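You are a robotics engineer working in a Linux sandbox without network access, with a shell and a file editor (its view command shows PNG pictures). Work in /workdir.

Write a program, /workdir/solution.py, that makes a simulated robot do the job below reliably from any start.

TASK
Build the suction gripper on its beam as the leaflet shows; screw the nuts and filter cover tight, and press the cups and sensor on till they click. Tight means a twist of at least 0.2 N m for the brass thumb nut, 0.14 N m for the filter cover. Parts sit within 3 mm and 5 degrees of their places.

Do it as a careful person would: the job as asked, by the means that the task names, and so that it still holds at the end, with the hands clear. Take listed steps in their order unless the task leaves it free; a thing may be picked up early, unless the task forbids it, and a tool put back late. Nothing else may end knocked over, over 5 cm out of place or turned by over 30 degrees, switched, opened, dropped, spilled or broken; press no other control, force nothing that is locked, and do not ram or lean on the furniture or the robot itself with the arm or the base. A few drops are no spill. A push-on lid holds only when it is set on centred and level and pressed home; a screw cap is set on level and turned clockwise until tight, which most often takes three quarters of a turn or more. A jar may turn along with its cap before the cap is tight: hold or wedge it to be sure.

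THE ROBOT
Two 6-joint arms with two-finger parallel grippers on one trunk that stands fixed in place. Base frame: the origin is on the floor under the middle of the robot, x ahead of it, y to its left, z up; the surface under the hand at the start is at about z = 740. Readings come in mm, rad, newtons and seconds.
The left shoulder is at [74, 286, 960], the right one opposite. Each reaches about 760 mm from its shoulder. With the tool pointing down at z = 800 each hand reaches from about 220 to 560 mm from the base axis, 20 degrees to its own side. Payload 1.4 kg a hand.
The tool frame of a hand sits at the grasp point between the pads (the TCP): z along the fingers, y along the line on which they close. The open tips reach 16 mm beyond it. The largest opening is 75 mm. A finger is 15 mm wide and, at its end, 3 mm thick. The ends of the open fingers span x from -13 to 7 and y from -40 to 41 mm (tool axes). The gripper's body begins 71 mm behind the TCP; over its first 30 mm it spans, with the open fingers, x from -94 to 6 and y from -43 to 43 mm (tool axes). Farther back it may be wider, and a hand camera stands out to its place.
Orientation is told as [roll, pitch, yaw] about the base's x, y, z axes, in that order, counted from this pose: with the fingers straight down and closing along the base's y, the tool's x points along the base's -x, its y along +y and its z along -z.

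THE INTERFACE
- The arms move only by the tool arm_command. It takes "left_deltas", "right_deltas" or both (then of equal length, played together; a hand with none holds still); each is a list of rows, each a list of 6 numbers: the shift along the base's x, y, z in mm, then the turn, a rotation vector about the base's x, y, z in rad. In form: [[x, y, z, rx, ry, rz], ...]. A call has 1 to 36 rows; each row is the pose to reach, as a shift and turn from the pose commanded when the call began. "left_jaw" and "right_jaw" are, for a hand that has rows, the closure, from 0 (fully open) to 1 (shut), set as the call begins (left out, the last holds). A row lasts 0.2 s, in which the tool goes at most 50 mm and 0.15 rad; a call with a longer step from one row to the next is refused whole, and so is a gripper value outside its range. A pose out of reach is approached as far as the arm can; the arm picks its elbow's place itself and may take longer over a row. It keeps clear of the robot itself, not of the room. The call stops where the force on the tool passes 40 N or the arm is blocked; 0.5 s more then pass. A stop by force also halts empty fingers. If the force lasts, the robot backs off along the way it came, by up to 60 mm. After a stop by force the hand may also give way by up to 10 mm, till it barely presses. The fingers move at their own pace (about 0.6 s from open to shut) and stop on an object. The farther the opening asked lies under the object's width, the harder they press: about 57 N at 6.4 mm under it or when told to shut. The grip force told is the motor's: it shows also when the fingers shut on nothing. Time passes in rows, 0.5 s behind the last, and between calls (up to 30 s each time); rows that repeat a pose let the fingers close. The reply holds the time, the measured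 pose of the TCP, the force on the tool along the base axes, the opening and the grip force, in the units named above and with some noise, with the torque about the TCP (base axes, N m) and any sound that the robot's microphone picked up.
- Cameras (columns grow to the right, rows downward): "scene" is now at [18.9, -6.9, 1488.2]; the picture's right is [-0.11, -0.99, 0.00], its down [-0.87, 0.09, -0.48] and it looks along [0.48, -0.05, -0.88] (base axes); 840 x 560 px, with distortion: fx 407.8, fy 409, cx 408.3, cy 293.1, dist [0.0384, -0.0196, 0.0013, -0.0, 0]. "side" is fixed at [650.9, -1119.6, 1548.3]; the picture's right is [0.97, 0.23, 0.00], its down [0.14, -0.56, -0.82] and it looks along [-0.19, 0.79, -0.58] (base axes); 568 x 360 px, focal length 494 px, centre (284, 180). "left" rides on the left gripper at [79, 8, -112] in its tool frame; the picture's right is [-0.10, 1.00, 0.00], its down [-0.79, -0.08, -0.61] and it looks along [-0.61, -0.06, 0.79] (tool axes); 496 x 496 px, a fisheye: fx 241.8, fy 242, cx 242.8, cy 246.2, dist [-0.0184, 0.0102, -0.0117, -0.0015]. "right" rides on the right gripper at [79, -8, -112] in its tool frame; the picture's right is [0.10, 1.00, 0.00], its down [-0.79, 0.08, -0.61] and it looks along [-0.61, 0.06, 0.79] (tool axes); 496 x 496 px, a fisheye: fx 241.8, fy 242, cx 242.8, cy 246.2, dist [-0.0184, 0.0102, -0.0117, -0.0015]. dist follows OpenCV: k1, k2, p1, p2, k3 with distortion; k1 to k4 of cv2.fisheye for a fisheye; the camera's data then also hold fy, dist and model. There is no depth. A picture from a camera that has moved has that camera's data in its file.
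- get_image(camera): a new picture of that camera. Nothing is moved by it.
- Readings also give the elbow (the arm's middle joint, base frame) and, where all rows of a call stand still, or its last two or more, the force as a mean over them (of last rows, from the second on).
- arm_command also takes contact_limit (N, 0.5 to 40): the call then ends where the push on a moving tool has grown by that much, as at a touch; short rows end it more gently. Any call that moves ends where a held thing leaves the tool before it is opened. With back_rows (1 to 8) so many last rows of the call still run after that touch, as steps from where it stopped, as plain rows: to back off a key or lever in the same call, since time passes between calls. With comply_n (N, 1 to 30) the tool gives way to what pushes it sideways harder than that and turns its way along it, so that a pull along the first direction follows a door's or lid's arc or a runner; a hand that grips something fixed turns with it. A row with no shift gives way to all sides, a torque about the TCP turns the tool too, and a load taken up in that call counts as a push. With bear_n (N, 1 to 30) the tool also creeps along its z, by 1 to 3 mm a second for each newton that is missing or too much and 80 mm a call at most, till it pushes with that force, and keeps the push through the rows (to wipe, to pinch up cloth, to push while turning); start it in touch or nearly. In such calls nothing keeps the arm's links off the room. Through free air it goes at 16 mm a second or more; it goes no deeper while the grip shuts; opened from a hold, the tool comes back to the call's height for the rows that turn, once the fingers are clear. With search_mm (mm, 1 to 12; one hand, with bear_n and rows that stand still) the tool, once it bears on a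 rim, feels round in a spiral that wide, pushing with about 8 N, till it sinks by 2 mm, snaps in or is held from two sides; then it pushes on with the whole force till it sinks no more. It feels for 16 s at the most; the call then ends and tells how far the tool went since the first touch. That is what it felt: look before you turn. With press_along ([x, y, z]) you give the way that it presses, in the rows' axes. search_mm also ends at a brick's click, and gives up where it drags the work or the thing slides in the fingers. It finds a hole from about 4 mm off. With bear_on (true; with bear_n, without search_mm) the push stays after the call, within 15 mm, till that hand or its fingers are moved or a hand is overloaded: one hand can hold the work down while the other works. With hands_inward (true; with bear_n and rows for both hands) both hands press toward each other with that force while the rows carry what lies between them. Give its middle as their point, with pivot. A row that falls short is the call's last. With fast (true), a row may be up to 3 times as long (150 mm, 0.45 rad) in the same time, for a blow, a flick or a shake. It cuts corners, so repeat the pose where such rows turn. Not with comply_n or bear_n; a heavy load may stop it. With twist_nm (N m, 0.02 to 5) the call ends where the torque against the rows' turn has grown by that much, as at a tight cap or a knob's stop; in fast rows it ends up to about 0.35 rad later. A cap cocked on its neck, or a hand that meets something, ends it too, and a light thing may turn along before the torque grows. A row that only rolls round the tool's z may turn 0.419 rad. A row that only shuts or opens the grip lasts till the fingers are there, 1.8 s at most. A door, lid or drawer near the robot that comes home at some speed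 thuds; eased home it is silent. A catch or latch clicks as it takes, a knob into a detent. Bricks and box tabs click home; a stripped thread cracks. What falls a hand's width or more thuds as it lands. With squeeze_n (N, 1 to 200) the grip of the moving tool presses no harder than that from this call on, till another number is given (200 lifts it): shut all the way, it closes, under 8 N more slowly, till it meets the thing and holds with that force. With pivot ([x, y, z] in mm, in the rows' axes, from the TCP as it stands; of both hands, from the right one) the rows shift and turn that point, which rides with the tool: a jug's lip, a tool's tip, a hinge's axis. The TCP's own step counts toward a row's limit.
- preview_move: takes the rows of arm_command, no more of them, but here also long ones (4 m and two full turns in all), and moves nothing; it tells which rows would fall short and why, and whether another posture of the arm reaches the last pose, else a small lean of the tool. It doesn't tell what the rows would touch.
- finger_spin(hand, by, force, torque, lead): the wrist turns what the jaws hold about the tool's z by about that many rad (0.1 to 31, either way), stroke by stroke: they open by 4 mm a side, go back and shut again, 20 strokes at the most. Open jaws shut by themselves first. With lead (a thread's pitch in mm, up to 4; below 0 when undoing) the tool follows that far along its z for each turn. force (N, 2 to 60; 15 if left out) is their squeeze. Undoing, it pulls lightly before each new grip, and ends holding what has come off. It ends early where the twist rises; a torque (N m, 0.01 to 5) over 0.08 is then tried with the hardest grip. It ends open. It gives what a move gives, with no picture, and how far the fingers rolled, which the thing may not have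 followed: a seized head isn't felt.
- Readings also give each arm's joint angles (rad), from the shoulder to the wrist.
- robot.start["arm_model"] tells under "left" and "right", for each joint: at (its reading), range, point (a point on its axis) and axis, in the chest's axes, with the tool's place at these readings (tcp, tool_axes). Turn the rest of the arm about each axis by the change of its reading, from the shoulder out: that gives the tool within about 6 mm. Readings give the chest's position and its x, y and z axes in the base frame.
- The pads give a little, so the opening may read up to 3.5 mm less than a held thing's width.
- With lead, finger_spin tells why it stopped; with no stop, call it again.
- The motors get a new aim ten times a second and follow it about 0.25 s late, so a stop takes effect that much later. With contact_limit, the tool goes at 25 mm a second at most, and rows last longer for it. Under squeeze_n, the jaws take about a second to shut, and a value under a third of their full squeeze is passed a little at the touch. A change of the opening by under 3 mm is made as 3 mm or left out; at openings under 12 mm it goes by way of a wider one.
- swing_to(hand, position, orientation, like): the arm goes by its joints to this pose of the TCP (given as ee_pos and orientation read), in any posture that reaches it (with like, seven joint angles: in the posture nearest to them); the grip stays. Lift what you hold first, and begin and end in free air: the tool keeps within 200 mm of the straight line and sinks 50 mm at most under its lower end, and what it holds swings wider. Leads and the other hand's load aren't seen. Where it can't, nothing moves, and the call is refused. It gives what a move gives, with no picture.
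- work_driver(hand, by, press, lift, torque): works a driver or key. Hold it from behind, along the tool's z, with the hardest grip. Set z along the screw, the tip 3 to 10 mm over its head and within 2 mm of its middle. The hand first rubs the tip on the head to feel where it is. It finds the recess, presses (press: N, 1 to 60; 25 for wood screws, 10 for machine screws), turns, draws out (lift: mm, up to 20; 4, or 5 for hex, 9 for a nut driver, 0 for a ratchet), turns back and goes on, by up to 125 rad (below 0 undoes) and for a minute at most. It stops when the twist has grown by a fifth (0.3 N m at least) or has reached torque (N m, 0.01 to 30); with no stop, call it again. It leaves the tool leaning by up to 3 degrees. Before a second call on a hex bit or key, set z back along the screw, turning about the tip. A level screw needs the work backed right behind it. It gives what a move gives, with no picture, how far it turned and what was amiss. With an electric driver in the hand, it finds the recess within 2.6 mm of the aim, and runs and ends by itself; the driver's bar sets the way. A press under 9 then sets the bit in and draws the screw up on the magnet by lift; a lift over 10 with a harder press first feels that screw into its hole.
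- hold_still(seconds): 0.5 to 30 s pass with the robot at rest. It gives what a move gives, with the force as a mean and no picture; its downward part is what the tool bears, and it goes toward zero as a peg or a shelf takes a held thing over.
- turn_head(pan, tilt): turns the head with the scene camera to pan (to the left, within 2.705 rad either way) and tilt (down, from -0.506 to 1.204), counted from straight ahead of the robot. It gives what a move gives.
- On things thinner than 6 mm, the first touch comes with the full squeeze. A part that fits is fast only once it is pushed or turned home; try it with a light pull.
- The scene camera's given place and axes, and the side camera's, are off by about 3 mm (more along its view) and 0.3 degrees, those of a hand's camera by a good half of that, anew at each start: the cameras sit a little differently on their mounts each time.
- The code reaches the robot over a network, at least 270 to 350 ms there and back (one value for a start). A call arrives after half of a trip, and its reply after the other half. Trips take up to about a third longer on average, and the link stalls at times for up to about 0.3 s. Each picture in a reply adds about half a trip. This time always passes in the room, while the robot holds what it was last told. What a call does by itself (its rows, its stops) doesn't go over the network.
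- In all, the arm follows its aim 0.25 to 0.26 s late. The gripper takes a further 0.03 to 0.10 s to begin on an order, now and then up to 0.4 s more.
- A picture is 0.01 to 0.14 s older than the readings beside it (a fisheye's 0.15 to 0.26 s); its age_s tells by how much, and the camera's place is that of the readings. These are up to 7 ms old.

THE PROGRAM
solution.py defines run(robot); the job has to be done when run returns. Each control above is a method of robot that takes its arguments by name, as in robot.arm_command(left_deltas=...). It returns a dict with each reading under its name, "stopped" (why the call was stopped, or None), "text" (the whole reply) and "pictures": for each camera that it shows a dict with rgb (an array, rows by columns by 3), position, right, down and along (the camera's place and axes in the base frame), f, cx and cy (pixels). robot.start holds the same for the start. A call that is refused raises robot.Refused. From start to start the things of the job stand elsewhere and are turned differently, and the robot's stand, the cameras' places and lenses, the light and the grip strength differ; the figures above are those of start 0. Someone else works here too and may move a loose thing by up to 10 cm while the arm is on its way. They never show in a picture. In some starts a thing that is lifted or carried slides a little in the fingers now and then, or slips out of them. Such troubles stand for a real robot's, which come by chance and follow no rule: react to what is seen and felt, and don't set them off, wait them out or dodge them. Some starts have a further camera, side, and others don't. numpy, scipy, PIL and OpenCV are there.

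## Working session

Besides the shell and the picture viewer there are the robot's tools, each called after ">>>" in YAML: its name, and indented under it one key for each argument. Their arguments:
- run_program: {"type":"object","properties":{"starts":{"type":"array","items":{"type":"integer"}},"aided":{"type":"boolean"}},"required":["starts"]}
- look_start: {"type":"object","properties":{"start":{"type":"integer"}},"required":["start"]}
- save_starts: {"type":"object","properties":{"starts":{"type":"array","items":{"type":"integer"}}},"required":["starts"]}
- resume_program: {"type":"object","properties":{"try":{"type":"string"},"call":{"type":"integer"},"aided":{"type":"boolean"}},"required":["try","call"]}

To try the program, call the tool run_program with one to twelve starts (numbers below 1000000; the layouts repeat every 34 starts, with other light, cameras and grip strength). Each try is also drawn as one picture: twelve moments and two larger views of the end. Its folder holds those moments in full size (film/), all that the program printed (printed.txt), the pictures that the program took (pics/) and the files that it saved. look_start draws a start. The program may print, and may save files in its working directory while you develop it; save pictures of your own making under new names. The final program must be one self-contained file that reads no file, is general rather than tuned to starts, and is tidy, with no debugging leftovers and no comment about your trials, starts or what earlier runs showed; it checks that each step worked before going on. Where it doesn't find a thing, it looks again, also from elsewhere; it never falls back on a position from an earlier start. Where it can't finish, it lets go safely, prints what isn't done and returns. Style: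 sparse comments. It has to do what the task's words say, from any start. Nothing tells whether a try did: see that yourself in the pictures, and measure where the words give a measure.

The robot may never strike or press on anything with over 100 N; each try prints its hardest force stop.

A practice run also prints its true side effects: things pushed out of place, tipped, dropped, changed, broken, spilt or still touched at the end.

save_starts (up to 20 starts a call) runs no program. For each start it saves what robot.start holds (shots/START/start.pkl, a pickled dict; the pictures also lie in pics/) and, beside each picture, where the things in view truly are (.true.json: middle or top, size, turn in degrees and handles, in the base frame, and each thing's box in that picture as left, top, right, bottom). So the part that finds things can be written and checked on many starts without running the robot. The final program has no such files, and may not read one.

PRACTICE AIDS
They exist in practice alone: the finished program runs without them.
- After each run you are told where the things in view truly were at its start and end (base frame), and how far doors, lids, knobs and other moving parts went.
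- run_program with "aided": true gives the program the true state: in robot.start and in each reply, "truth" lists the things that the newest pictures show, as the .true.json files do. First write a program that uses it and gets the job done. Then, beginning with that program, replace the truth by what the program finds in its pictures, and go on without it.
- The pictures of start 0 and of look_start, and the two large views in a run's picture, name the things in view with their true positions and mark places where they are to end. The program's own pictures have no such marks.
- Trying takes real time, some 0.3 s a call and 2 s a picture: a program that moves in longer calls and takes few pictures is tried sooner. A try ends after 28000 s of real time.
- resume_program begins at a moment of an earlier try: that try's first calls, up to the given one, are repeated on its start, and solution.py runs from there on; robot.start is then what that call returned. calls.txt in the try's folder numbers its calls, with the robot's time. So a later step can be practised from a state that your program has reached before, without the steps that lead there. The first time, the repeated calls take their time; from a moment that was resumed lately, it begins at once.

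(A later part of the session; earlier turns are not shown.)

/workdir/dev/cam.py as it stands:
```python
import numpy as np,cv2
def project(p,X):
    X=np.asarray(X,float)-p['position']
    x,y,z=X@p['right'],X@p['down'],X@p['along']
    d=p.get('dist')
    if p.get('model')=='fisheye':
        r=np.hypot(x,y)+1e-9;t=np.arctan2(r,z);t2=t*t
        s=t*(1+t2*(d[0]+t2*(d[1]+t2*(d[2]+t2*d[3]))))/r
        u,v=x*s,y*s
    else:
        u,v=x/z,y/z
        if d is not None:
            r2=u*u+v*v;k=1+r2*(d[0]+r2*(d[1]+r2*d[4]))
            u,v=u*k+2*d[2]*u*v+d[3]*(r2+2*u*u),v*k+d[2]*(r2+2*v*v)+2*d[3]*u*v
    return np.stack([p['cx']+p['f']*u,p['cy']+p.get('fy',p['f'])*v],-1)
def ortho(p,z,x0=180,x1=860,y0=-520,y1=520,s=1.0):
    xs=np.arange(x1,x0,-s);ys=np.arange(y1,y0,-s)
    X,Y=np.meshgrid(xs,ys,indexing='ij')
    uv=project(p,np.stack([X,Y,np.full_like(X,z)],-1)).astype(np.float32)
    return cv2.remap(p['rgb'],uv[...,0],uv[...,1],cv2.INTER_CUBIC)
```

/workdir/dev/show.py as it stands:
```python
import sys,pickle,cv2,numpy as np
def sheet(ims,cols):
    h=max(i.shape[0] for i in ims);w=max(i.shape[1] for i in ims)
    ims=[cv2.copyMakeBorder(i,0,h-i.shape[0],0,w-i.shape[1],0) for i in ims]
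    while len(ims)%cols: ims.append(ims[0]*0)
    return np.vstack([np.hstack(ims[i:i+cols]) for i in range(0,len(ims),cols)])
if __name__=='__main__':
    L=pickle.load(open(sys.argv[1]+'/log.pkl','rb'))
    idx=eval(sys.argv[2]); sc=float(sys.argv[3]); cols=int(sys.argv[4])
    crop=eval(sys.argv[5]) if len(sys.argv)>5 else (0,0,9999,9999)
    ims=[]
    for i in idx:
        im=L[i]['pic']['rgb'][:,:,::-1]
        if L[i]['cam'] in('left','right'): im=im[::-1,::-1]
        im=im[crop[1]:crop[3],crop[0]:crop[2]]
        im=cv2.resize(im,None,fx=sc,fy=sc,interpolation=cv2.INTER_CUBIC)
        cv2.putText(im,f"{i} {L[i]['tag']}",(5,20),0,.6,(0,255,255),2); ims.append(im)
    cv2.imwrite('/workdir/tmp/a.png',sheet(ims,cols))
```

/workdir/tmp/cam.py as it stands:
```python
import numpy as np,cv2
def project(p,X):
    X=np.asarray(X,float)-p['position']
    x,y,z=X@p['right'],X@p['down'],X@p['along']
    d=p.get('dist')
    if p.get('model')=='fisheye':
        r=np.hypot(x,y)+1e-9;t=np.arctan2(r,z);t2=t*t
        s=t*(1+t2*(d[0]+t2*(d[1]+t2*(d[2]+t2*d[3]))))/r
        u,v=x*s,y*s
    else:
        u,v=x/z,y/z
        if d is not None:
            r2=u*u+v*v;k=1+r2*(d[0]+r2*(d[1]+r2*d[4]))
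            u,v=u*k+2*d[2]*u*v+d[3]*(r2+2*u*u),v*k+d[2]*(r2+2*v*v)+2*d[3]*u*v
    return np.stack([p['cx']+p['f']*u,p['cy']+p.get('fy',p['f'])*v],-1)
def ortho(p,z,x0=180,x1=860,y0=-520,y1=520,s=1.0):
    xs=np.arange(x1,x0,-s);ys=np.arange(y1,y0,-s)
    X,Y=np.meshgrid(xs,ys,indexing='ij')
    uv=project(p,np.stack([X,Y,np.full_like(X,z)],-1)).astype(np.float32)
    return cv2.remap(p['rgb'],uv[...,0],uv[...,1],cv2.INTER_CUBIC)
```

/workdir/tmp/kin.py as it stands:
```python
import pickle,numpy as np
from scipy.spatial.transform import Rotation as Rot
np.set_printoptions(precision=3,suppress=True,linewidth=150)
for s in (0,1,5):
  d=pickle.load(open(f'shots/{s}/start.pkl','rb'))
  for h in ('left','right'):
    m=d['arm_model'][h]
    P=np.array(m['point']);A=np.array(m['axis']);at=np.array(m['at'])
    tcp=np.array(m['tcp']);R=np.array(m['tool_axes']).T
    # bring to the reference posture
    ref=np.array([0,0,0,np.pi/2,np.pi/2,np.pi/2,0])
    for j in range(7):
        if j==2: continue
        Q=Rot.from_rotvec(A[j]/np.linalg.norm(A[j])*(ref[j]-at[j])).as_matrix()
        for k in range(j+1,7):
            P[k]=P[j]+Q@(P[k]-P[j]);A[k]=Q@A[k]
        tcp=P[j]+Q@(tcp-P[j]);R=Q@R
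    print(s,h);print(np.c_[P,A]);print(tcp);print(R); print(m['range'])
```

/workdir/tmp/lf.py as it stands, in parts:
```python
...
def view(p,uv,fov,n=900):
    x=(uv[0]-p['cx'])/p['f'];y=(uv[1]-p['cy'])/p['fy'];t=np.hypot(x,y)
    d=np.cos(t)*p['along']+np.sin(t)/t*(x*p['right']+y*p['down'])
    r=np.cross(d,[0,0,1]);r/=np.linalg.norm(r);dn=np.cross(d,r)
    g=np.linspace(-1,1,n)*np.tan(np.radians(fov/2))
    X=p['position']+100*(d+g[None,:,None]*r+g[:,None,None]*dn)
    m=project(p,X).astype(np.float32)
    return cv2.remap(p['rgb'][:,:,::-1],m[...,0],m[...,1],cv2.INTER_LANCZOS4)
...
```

View /workdir/tmp/b.png

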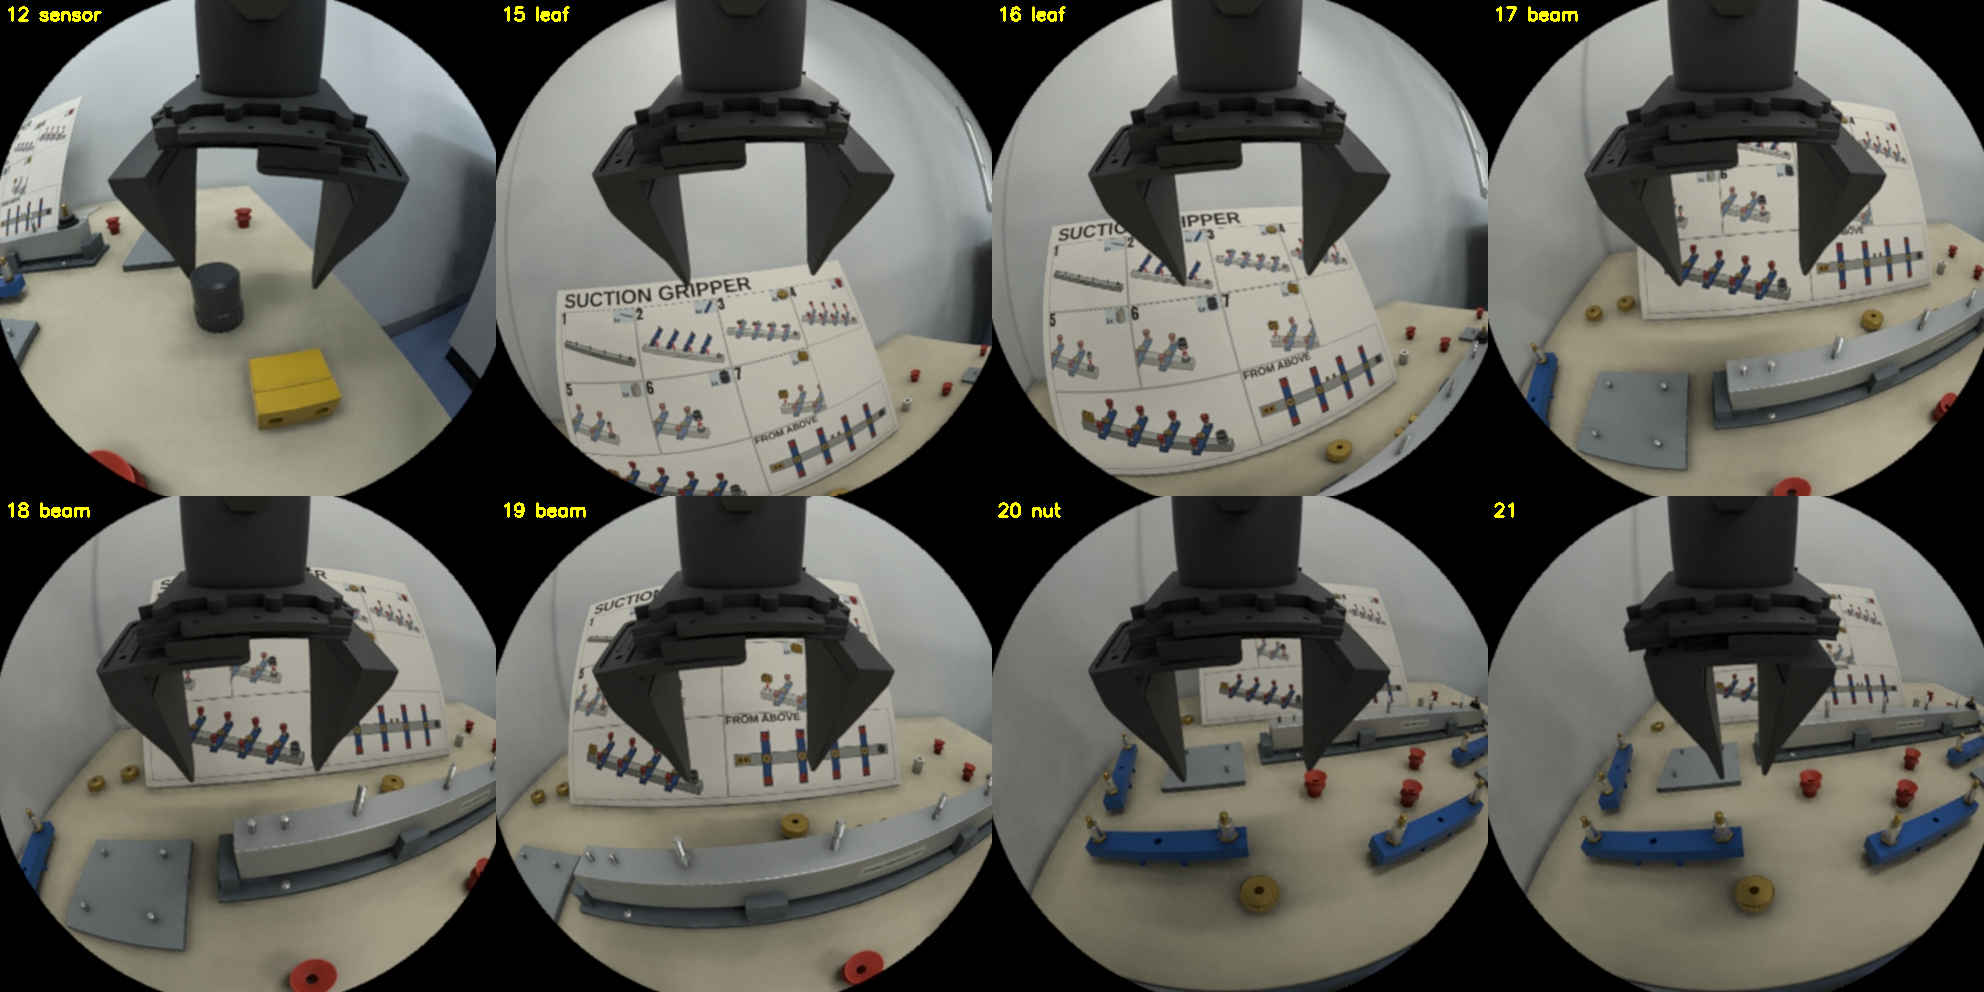

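View /workdir/tmp/a.png

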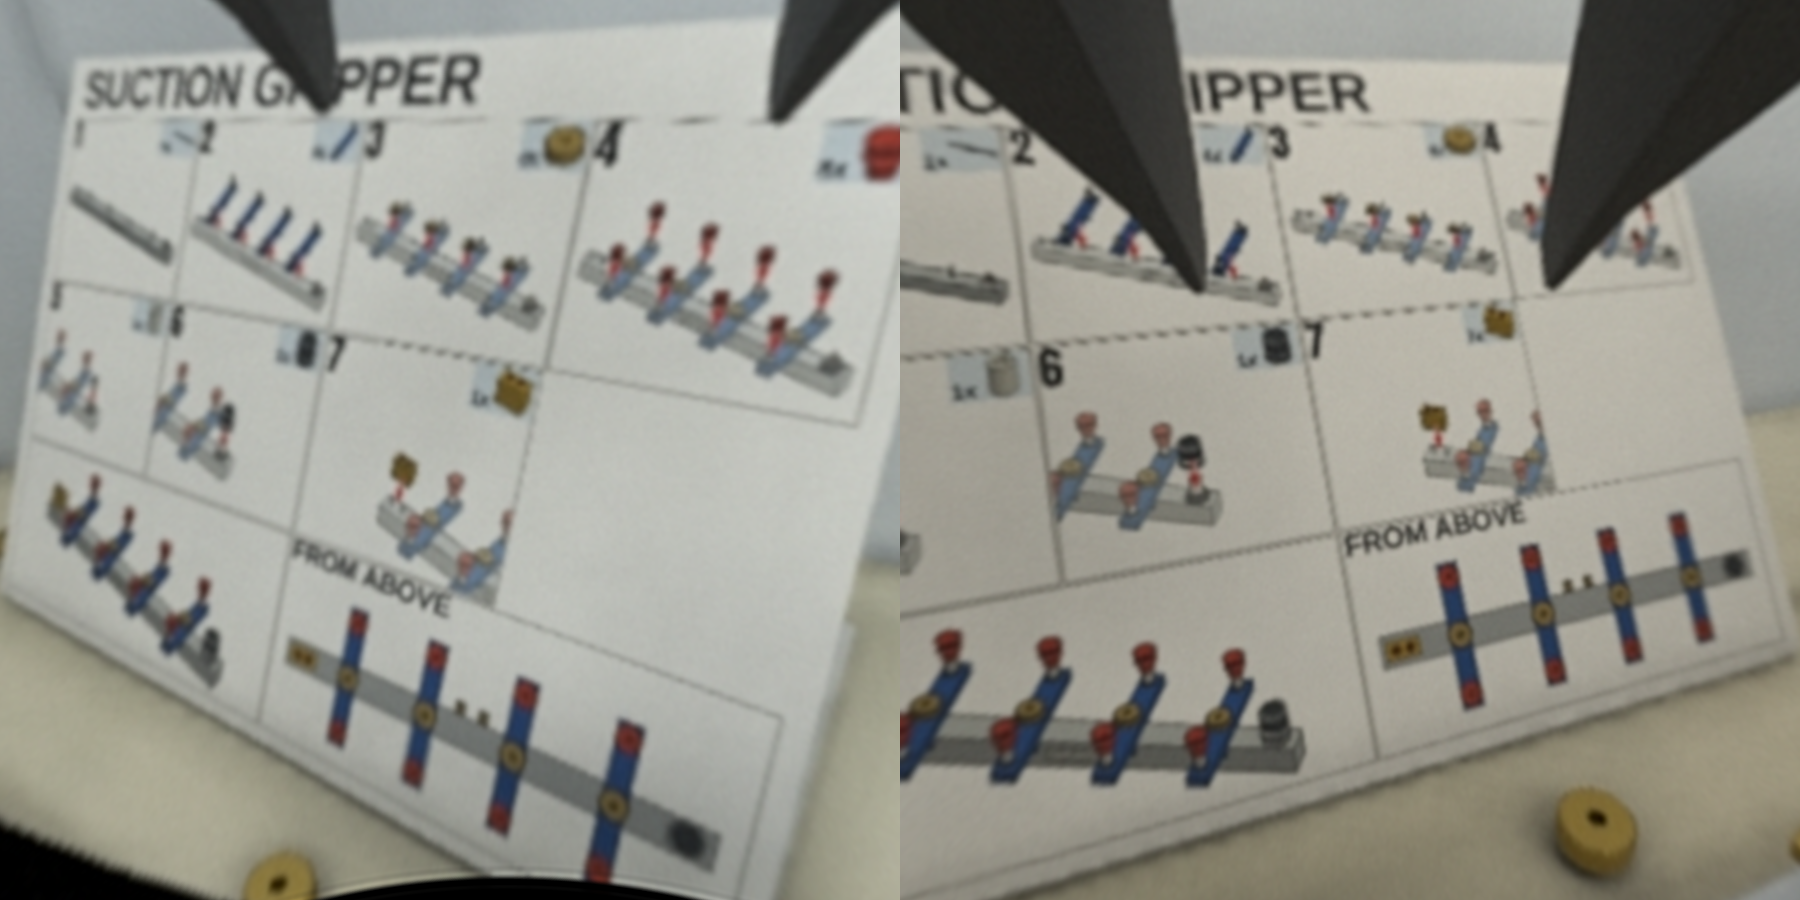

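```bash
cd /workdir; cat > tmp/z.py <<'E'
import sys;sys.path.insert(0,'dev')
from show import *
L=pickle.load(open('runs/005_start0/log.pkl','rb'))
def c(i,x,y,w,h,s):
    im=L[i]['pic']['rgb'][::-1,::-1,::-1][y:y+h,x:x+w]
    im=cv2.resize(im,None,fx=s,fy=s,interpolation=cv2.INTER_CUBIC)
    return np.clip(255*(im/255.)**.75,0,255).astype(np.uint8)
ims=[c(8,80,260,120,120,4),c(8,180,280,120,120,4),c(4,300,300,120,120,4),c(6,190,260,120,120,4),
c(10,300,330,120,120,4),c(11,220,310,120,120,4),c(12,235,325,120,120,4),c(10,380,260,116,120,4),
c(18,205,295,120,120,4),c(20,210,340,120,120,4),c(8,0,260,120,120,4),c(4,215,230,120,120,4)]
cv2.imwrite('tmp/a.png',sheet(ims,4))
E
python3 tmp/z.py
```

```text
(no output)
```

View /workdir/tmp/a.png

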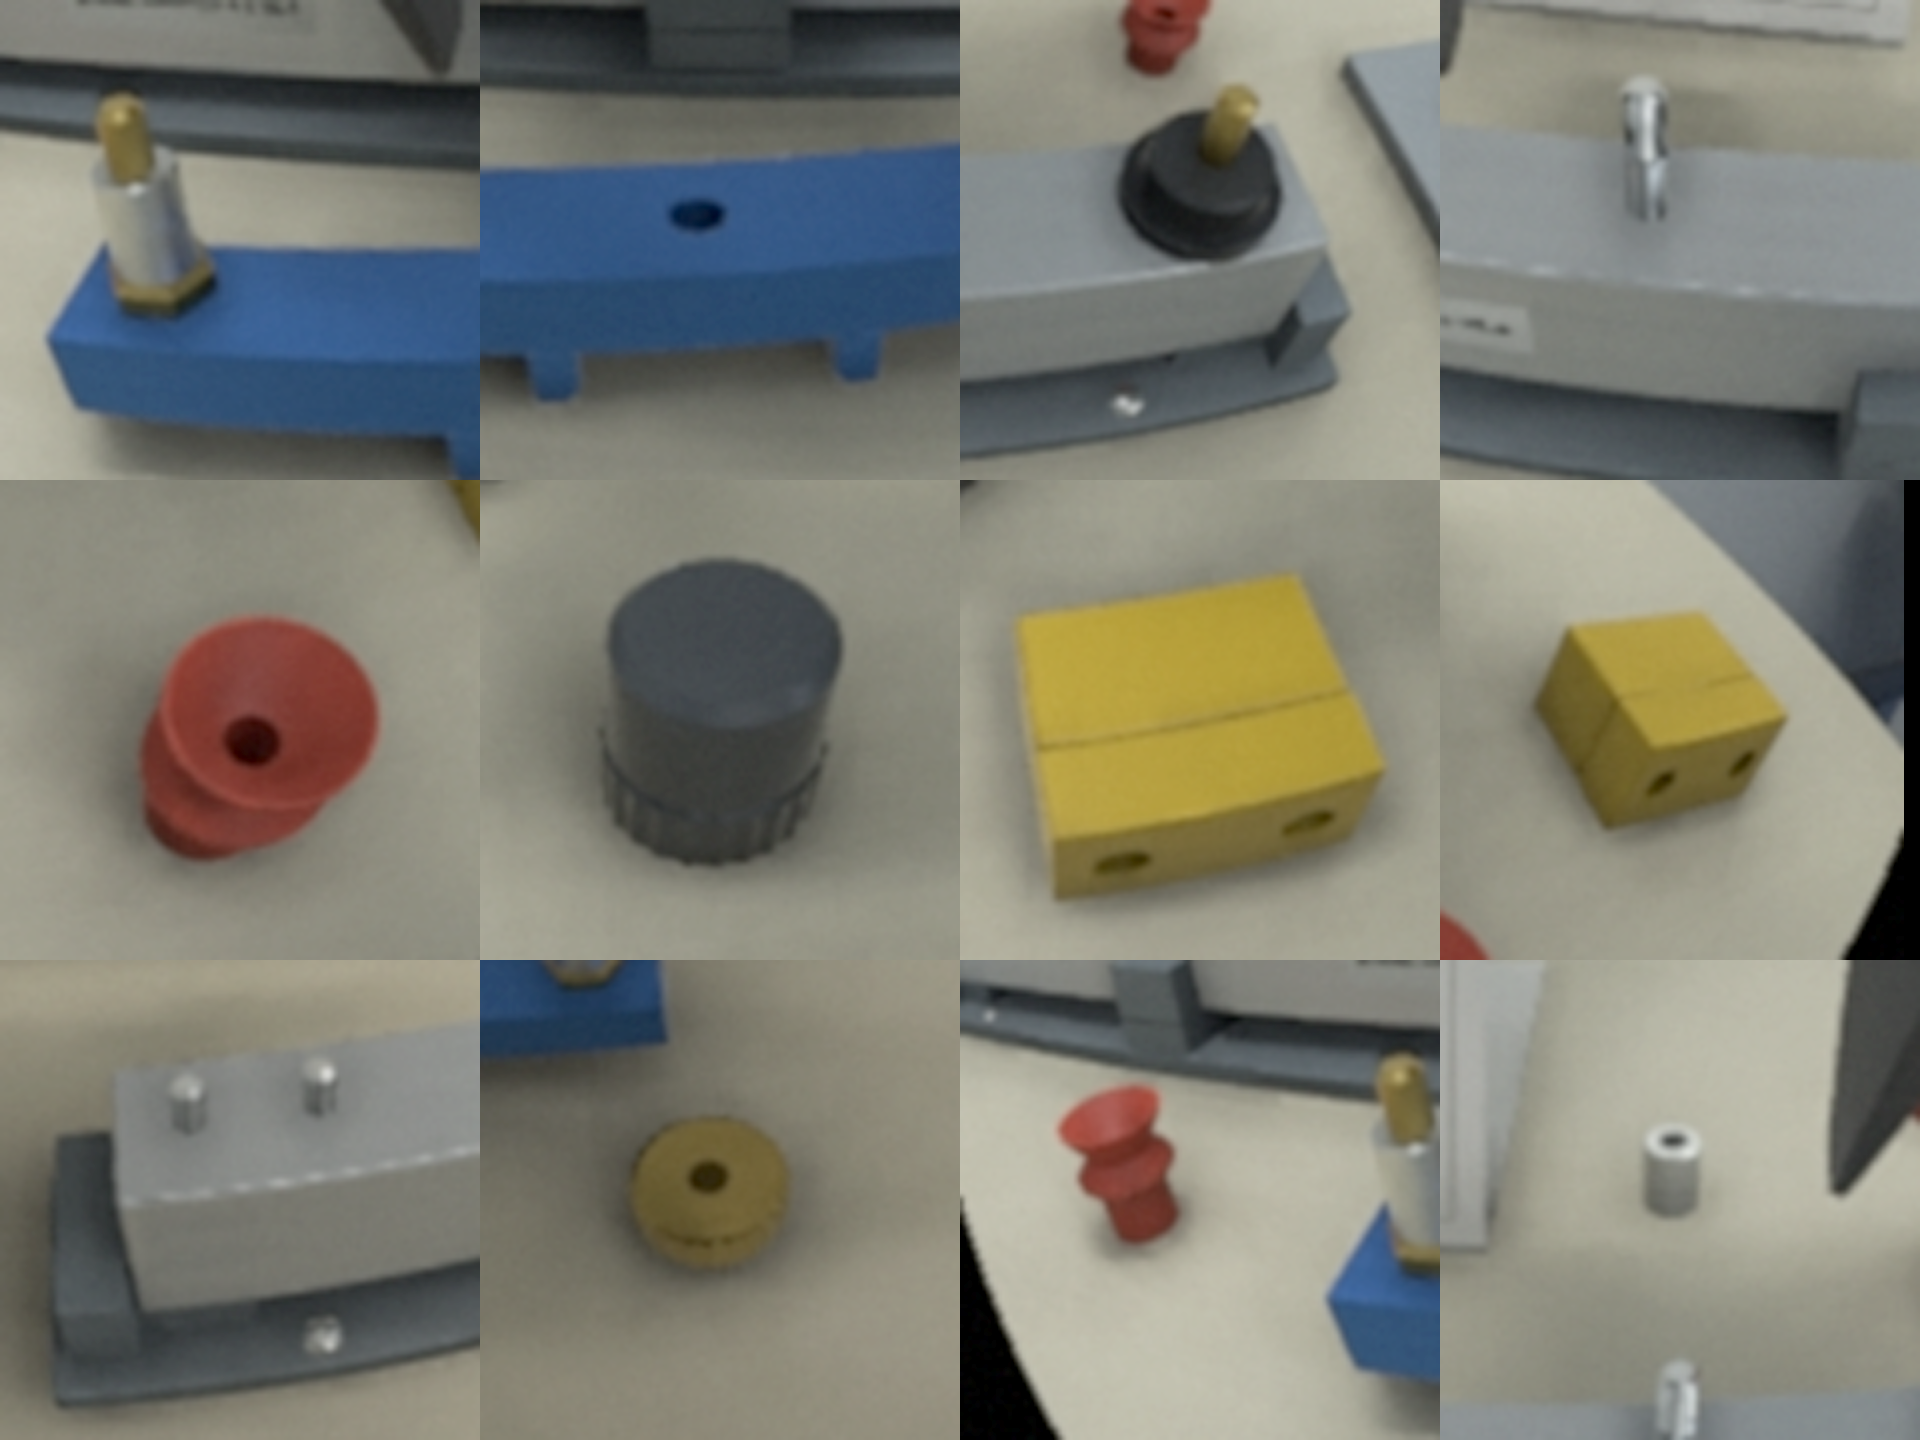

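```bash
cd /workdir; cat > tmp/z.py <<'E'
import sys;sys.path.insert(0,'dev')
from show import *
from cam import *
L=pickle.load(open('runs/005_start0/log.pkl','rb'))
def grid(im,x1,y1,s):
    im=im[:,:,::-1].copy()
    for x in range(400,600,20):
        r=int((x1-x)/s); cv2.line(im,(0,r),(12,r),(0,0,255),1); cv2.putText(im,str(x),(14,r+4),0,.4,(0,0,255),1)
    for y in range(-300,300,20):
        c=int((y1-y)/s); cv2.line(im,(c,0),(c,10),(0,0,255),1); cv2.putText(im,str(y),(c-12,22),0,.4,(0,0,255),1)
    return im
ims=[]
for i,z in ((22,785),(0,785),(14,785),(22,745)):
    ims.append(grid(ortho(L[i]['pic'],z,410,550,-300,300,1/3),550,300,1/3))
cv2.imwrite('tmp/a.png',np.vstack(ims))
E
python3 tmp/z.py
```

```text
(no output)
```

View /workdir/tmp/a.png

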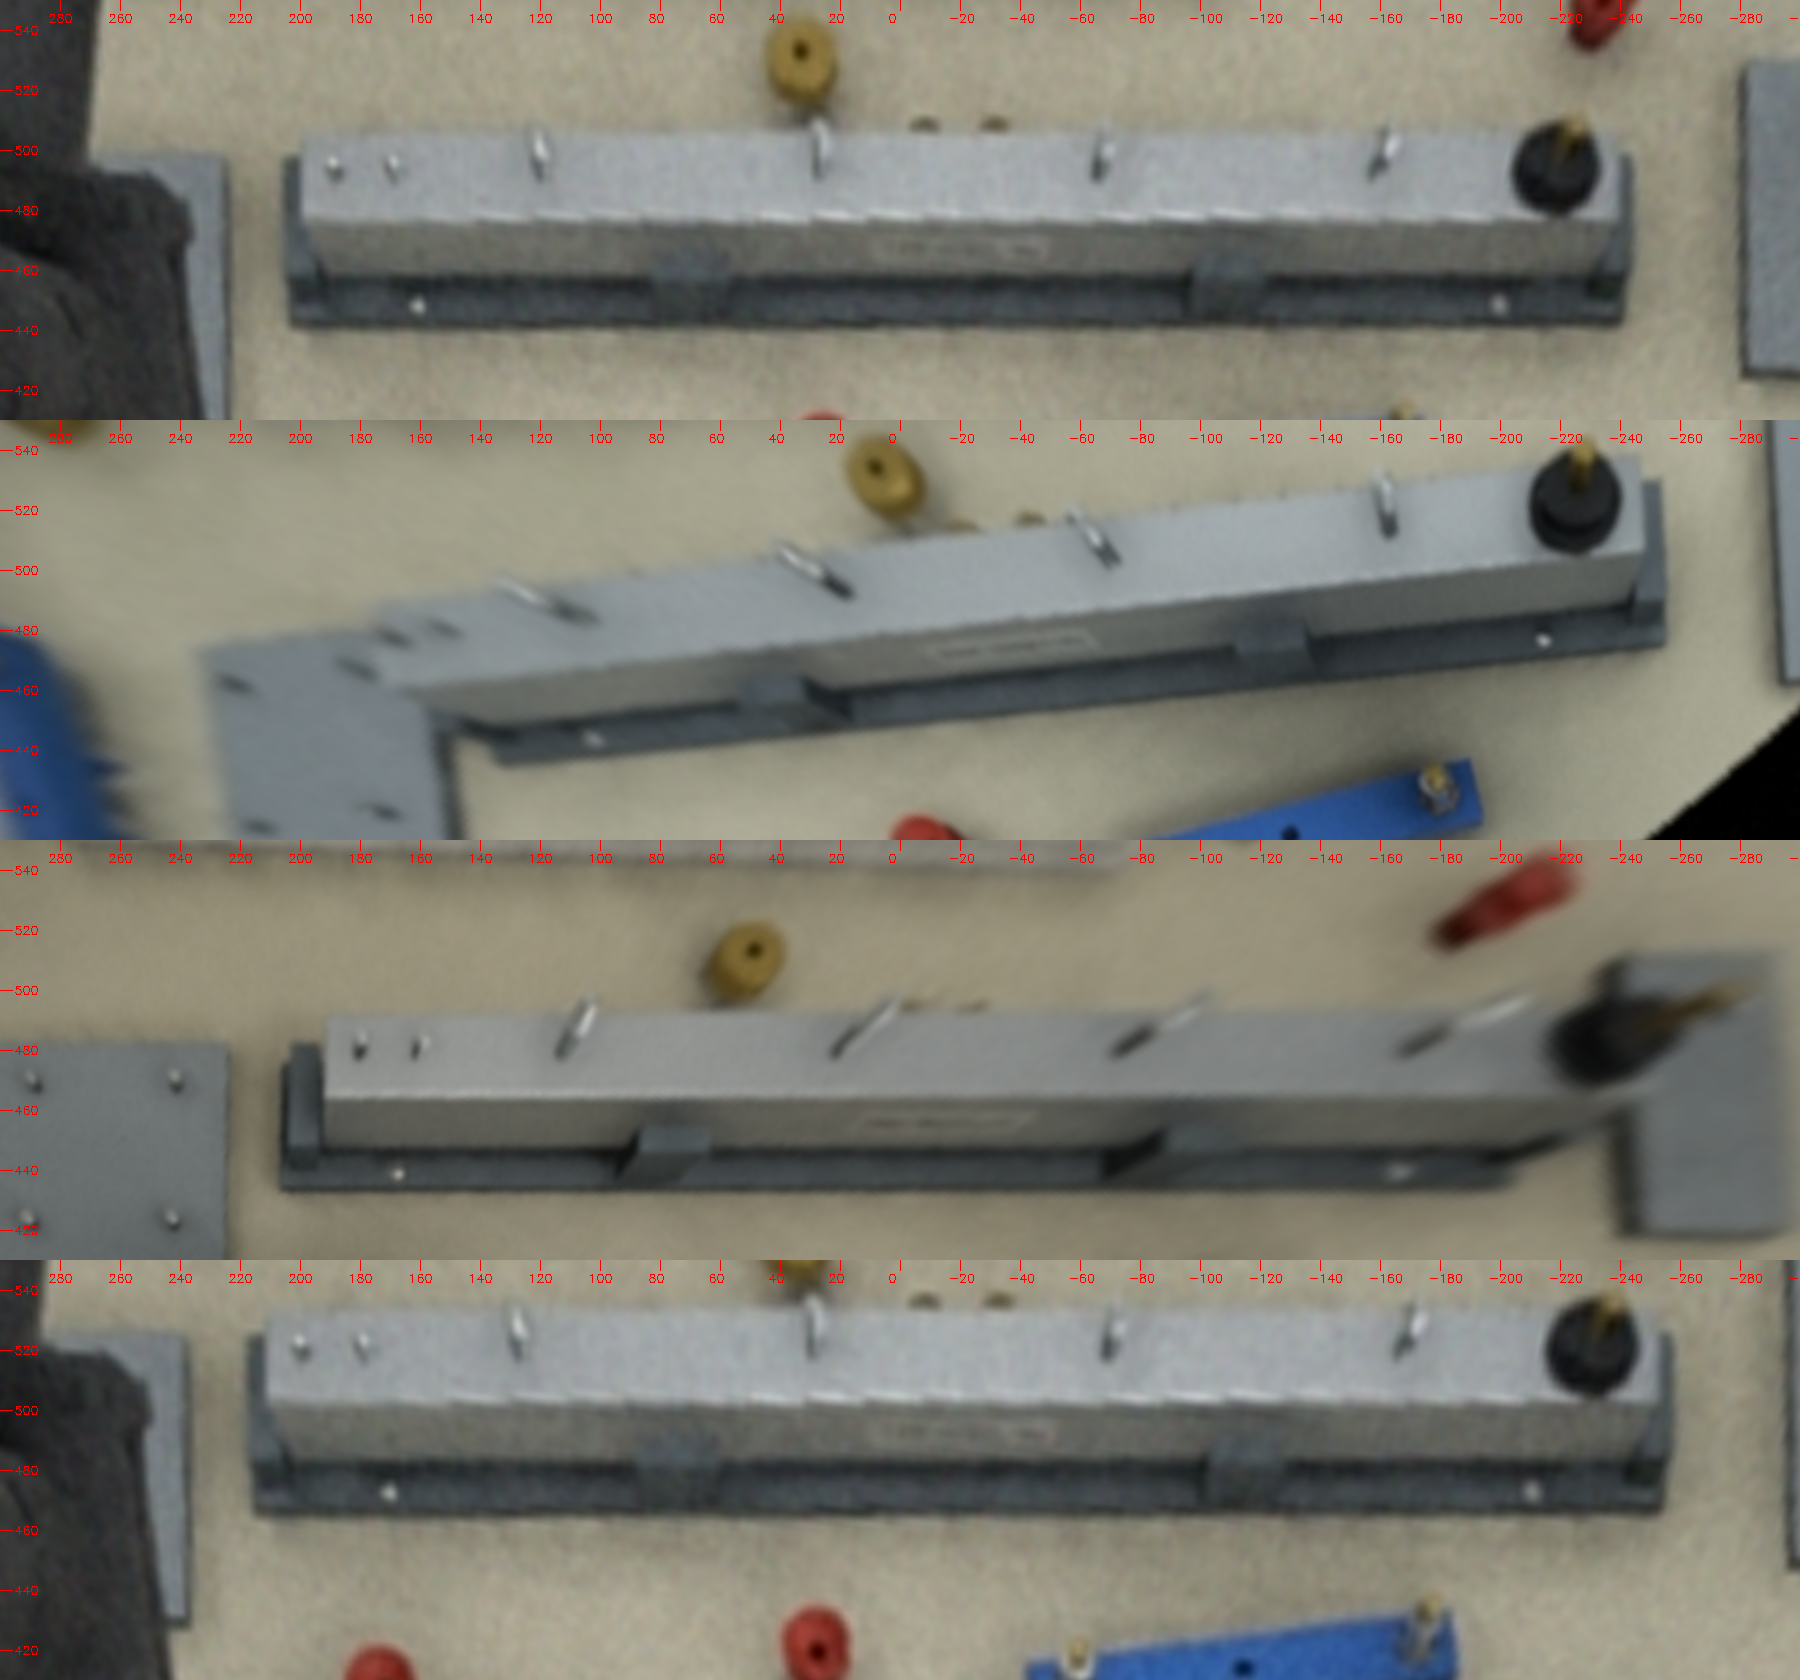

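```bash
cd /workdir; cat > dev/vis.py <<'E'
import numpy as np, cv2
from scipy.spatial.transform import Rotation as Rot
from kin import *

def unit(v):
    v=np.asarray(v,float); return v/(np.linalg.norm(v,axis=-1,keepdims=True)+1e-12)
def expm(w): return cv2.Rodrigues(np.asarray(w,float))[0]
def logm(R): return Rot.from_matrix(R).as_rotvec()
def pose(R=None,p=(0,0,0)):
    T=np.eye(4); T[:3,3]=p
    if R is not None: T[:3,:3]=R
    return T
def inv(T): return pose(T[:3,:3].T,-T[:3,:3].T@T[:3,3])
def app(T,X): return np.asarray(X,float)@T[:3,:3].T+T[:3,3]

class Lens:
    def __init__(s,p):
        s.f=np.array([p['f'],p.get('fy',p['f'])]); s.c=np.array([p['cx'],p['cy']])
        s.d=np.r_[p.get('dist',[]),np.zeros(5)][:5]; s.fish=p.get('model')=='fisheye'; s.size=p['rgb'].shape[1::-1]
    def project(s,X):
        x,y,z=X[...,0],X[...,1],X[...,2]; d=s.d
        if s.fish:
            r=np.hypot(x,y)+1e-9;t=np.minimum(np.arctan2(r,z),1.3);t2=t*t
            k=t*(1+t2*(d[0]+t2*(d[1]+t2*(d[2]+t2*d[3]))))/r
            u,v=x*k,y*k
        else:
            z=np.maximum(z,1e-3); u,v=x/z,y/z
            r2=np.minimum(u*u+v*v,2.);k=1+r2*(d[0]+r2*(d[1]+r2*d[4]))
            u,v=u*k+2*d[2]*u*v+d[3]*(r2+2*u*u),v*k+d[2]*(r2+2*v*v)+2*d[3]*u*v
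        return np.stack([u,v],-1)*s.f+s.c
    def rays(s,uv):
        m=(np.asarray(uv,float)-s.c)/s.f; a=m.copy()
        for _ in range(5):
            if s.fish:
                t=np.linalg.norm(a,axis=-1,keepdims=True)+1e-9
                D=np.concatenate([a*np.sin(t)/t,np.cos(t)],-1)
            else: D=np.concatenate([a,np.ones_like(a[...,:1])],-1)
            a=a+m-(s.project(D)-s.c)/s.f
        return unit(D)
def campose(p):
    U,_,V=np.linalg.svd(np.c_[p['right'],p['down'],p['along']])
    return pose(U@V,p['position'])

COL=dict(table=(180,172,140),alu=(160,165,170),jig=(75,85,92),steel=(150,152,152),black=(35,35,37),brass=(150,120,50),
         blue=(45,90,155),red=(160,50,42),yellow=(190,155,45),cover=(72,76,82),white=(205,205,200),plate=(135,143,148),finger=(50,50,50))
class Box:
    def __init__(s,mat,x,y,z,edges=True):
        s.mat=mat; s.lo=np.array([min(x),min(y),min(z)],float); s.hi=np.array([max(x),max(y),max(z)],float); s.use=edges
        s.c=(s.lo+s.hi)/2; s.r=np.linalg.norm(s.hi-s.c); s.n=np.maximum(np.round((s.hi-s.lo)/2.5),1).astype(int)
    def hit(s,o,D):
        D=np.where(abs(D)<1e-9,1e-9,D); a=(s.lo-o)/D; b=(s.hi-o)/D
        n=np.minimum(a,b); t=n.max(1); k=n.argmax(1)
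        ok=(t<np.maximum(a,b).min(1))&(t>0)
        return np.where(ok,t,np.inf),-np.sign(D)*(k[:,None]==np.arange(3))
    def edges(s,o):
        P,T=[],[]
        for a in range(3):
            b,c=(a+1)%3,(a+2)%3; t=(np.arange(s.n[a])+.5)/s.n[a]
            for u in (s.lo[b],s.hi[b]):
                for v in (s.lo[c],s.hi[c]):
                    X=np.zeros((len(t),3)); X[:,a]=s.lo[a]+t*(s.hi[a]-s.lo[a]); X[:,b]=u; X[:,c]=v
                    P.append(X); T.append(np.tile(np.eye(3)[a],(len(t),1)))
        return np.vstack(P),np.vstack(T)
class Cone:
    def __init__(s,mat,xy,z0,z1,r0,r1=None,edges=True):
        s.mat=mat; s.b=np.array([*xy,z0],float); s.h=z1-z0; s.r0=r0; s.r1=r0 if r1 is None else r1; s.k=(s.r1-s.r0)/s.h; s.use=edges
        s.c=s.b+[0,0,s.h/2]; s.r=np.hypot(s.h/2,max(s.r0,s.r1)); s.n=[int(max(4*s.r0,8)),int(max(4*s.r1,8)),int(max(s.h/1.3,1))]
    def hit(s,o,D):
        o=o-s.b; q=s.r0+s.k*o[2]
        A=D[:,0]**2+D[:,1]**2-(s.k*D[:,2])**2; A=np.where(abs(A)<1e-9,1e-9,A)
        B=D[:,0]*o[0]+D[:,1]*o[1]-q*s.k*D[:,2]; disc=B*B-A*(o[0]**2+o[1]**2-q*q)
        t=(-B-np.sqrt(np.maximum(disc,0)))/A; P=o+t[:,None]*D
        t=np.where((disc>0)&(t>0)&(P[:,2]>=0)&(P[:,2]<=s.h),t,np.inf)
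        N=unit(np.c_[P[:,:2],-s.k*np.hypot(P[:,0],P[:,1])])
        if not 0<=o[2]<=s.h:
            z,r,sg=(s.h,s.r1,1) if o[2]>s.h else (0,s.r0,-1)
            tc=(z-o[2])/np.where(abs(D[:,2])<1e-9,1e-9,D[:,2])
            cap=(tc>0)&(np.hypot(o[0]+tc*D[:,0],o[1]+tc*D[:,1])<r)
            t=np.where(cap,tc,t); N[cap]=(0,0,sg)
        return t,N
    def edges(s,o):
        P,T=[],[]
        for z,r,n in ((0,s.r0,s.n[0]),(s.h,s.r1,s.n[1])):
            a=np.arange(n)*2*np.pi/n
            P.append(np.c_[r*np.cos(a),r*np.sin(a),np.full(n,z)]); T.append(np.c_[-np.sin(a),np.cos(a),0*a])
        o=o-s.b; w=np.arccos(np.clip((s.r0+s.k*o[2])/(np.hypot(o[0],o[1])+1e-9),-1,1)); z=(np.arange(s.n[2])+.5)*s.h/s.n[2]
        for a in np.arctan2(o[1],o[0])+np.array([-w,w]):
            r=s.r0+s.k*z
            P.append(np.c_[r*np.cos(a),r*np.sin(a),z]); T.append(np.tile(unit([s.k*np.cos(a),s.k*np.sin(a),1]),(len(z),1)))
        return np.vstack(P)+s.b,np.vstack(T)

def cast(scene,o,D):
    t=np.where(D[:,2]<-1e-3,(740-o[2])/np.minimum(D[:,2],-1e-3),1e5)
    col=np.tile(np.array(COL['table'],float),(len(D),1)); who=np.full(len(D),-1)
    for i,(prims,T) in enumerate(scene):
        R=T[:3,:3]; ob=(o-T[:3,3])@R; Db=D@R
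        for p in prims:
            v=p.c-ob; vv=v@v
            k=np.flatnonzero(Db@v>np.sqrt(max(vv-p.r**2,0))-1e-6) if vv>p.r**2 else np.arange(len(D))
            if not len(k): continue
            tp,N=p.hit(ob,Db[k]); m=tp<t[k]; k=k[m]
            t[k]=tp[m]; who[k]=i
            col[k]=np.array(COL[p.mat])*(.68+.32*(N[m]@R[2]))[:,None]
    return t,col,who
def edges(prims,T,o):
    ob=(o-T[:3,3])@T[:3,:3]
    E=[p.edges(ob) for p in prims if p.use]
    return np.vstack([e[0] for e in E]),np.vstack([e[1] for e in E])
def render(scene,lens,C):
    g=np.stack(np.meshgrid(np.arange(lens.size[0]),np.arange(lens.size[1])),-1).reshape(-1,2)
    t,col,who=cast(scene,C[:3,3],lens.rays(g)@C[:3,:3].T)
    return col.reshape(lens.size[1],lens.size[0],3).astype(np.uint8)

def white(c):
    m=c.mean(-1,keepdims=True)
    return c-m+.45*m
def contour(scene,i,lens,C,free):
    """visible edge samples of body i: index, body points, body tangents, expected colour step"""
    prims,T=scene[i]; o=C[:3,3]
    P,G=edges(prims,T,o); M=inv(C)@T
    Xc=app(M,P); uv=lens.project(Xc)
    tan=lens.project(app(M,P+.1*G))-uv; dist=np.linalg.norm(Xc,axis=1)
    span=np.linalg.norm(tan,axis=1)*10
    n=unit(tan)@[[0,1],[-1,0]]
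    ij=np.clip(np.round(uv).astype(int),0,np.array(lens.size)-1)
    k=np.flatnonzero(free[ij[:,1],ij[:,0]]&(Xc[:,2]>0)&(span*dist/lens.f[0]>.25))
    D=np.vstack([unit(Xc[k])]+[lens.rays(uv[k]+a*n[k]) for a in (-.3,.3,-2.2,2.2)])@C[:3,:3].T
    t,col,who=cast(scene,o,D); t=t.reshape(5,-1); col=col.reshape(5,-1,3)
    step=white(col[2]-col[1]); size=np.linalg.norm(step,axis=1)
    far=np.maximum(np.linalg.norm(white(col[3]-col[1]),axis=1),np.linalg.norm(white(col[4]-col[2]),axis=1))
    ok=(t[0]>dist[k]-.3)&(size>14)&(far<.6*size+4)
    k=k[ok]
    return dict(k=k,P=P[k],G=G[k],step=step[ok],w=np.minimum(span[k]*1.2,1.))
def normals(lens,M,e):
    uv=lens.project(app(M,e['P']))
    return uv,unit(lens.project(app(M,e['P']+.1*e['G']))-uv)@[[0,1],[-1,0]]
def profiles(img,uv,n,step,reach,h=.5):
    """edge response across each sample, about 1 where it is as expected"""
    s=np.arange(-reach-2*h,reach+2.1*h,h); t=n@[[0,-1],[1,0]]; v=0
    for a in (-1,0,1):
        m=(uv[:,None]+s[None,:,None]*n[:,None]+a*t[:,None]).astype(np.float32)
        v=v+cv2.remap(img,m[...,0],m[...,1],cv2.INTER_LINEAR,borderMode=cv2.BORDER_REPLICATE)/3
    g=(v[:,4:]-v[:,:-4]+2*(v[:,3:-1]-v[:,1:-3]))/(8*h)*3.2
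    size=np.linalg.norm(step,axis=1)[:,None]; d=step/size
    along=np.einsum('nsc,nc->ns',g,d)
    off=np.sqrt(np.maximum((g*g).sum(2)-along**2,0))
    return s[2:-2],along/size,off/size
def prep(rgb):
    f=rgb.astype(np.float32); r,g,b=cv2.split(cv2.blur(f,(5,5)))
    m=(r>1.08*b)&(r<1.9*b)&(g>.8*r)&(g<1.08*r)&(g>45)
    if m.sum()>500:
        m&=g>np.percentile(g[m],40)
        f=f*(np.array(COL['table'])/np.median(f[m],0)).astype(np.float32)
    return white(f).astype(np.float32)
def match(img,uv,n,step,reach):
    s,a,off=profiles(img,uv,n,step,reach)
    q=np.minimum(a,1.)-.35*off
    pk=np.zeros_like(a,bool); pk[:,1:-1]=(a[:,1:-1]>=a[:,:-2])&(a[:,1:-1]>a[:,2:])&(q[:,1:-1]>.15)
    sc=np.where(pk,np.sqrt(np.maximum(q,0))*np.exp(-.5*(s/(.7*reach))**2),0)
    j=np.clip(sc.argmax(1),1,len(s)-2); r=np.arange(len(j))
    l,c,u=a[r,j-1],a[r,j],a[r,j+1]
    d=s[j]+(s[1]-s[0])*np.clip(.5*(l-u)/np.minimum(l-2*c+u,-1e-6),-.5,.5)
    return d,np.where(sc[r,j]>0,np.clip(q[r,j]*1.5,0,1),0)
def free_mask(lens,hand):
    m=np.zeros(lens.size[::-1],np.uint8)
    if not lens.fish:
        m[4:-4,4:-4]=1; return m>0
    cv2.circle(m,(243,246),236,1,-1)
    return m>0
E
cat > dev/mod.py <<'E'
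from vis import *
BEAM=dict(bw=15,bl=220,b0=15,b1=45,jw=30,jl=235,j1=5,e0=220.5,e1=230,ew=20,eh=28,gy=90,gl=12.5,g0=15.5,g1=25,gh=30,
          s1=46.6,s2=140,sr=3,sh=70,fy=-200,fr=15,fh=49,tr=10,th=57,pr=3,ph=73,n0=190,n1=210,nr=2.5,nh=53)
def beam(d):
    g=type('G',(),d)
    P=[Box('alu',(-g.bw,g.bw),(-g.bl,g.bl),(g.b0,g.b1)),Box('jig',(-g.jw,g.jw),(-g.jl,g.jl),(0,g.j1))]
    for s in(-1,1):
        P.append(Box('jig',(-g.ew,g.ew),(s*g.e0,s*g.e1),(g.j1,g.eh)))
        for u in(-1,1): P.append(Box('jig',(u*g.g0,u*g.g1),(s*g.gy-g.gl,s*g.gy+g.gl),(g.j1,g.gh)))
        for y in(g.s1,g.s2): P.append(Cone('steel',(0,s*y),g.b1,g.sh,g.sr))
    P+=[Cone('black',(0,g.fy),g.b1,g.fh,g.fr),Cone('black',(0,g.fy),g.fh,g.th,g.tr),Cone('brass',(0,g.fy),g.th,g.ph,g.pr)]
    P+=[Cone('steel',(0,y),g.b1,g.nh,g.nr) for y in(g.n0,g.n1)]
    return P
E
cat > tmp/t1.py <<'E'
import sys;sys.path.insert(0,'dev')
from mod import *
from show import sheet
import pickle,time
L=pickle.load(open('runs/005_start0/log.pkl','rb'))
ims=[]
for i in (14,17,18,4):
    p=L[i]['pic'];lens=Lens(p);C=campose(p)
    sc=[(beam(BEAM),pose(None,(492,-20,740)))]
    t=time.time();e=contour(sc,0,lens,C,free_mask(lens,0));print(time.time()-t,len(e['k']))
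    uv,n=normals(lens,inv(C)@sc[0][1],e)
    im=cv2.resize(p['rgb'][:,:,::-1],None,fx=2,fy=2)
    for u in uv: cv2.circle(im,tuple((2*u+.5).astype(int)),1,(0,255,0),-1)
    ims.append(im[::-1,::-1][450:])
cv2.imwrite('tmp/a.png',sheet(ims,2))
E
python3 tmp/t1.py
```

```text
0.018740415573120117 1216
0.009844541549682617 710
0.00983285903930664 724
0.014031171798706055 885
```

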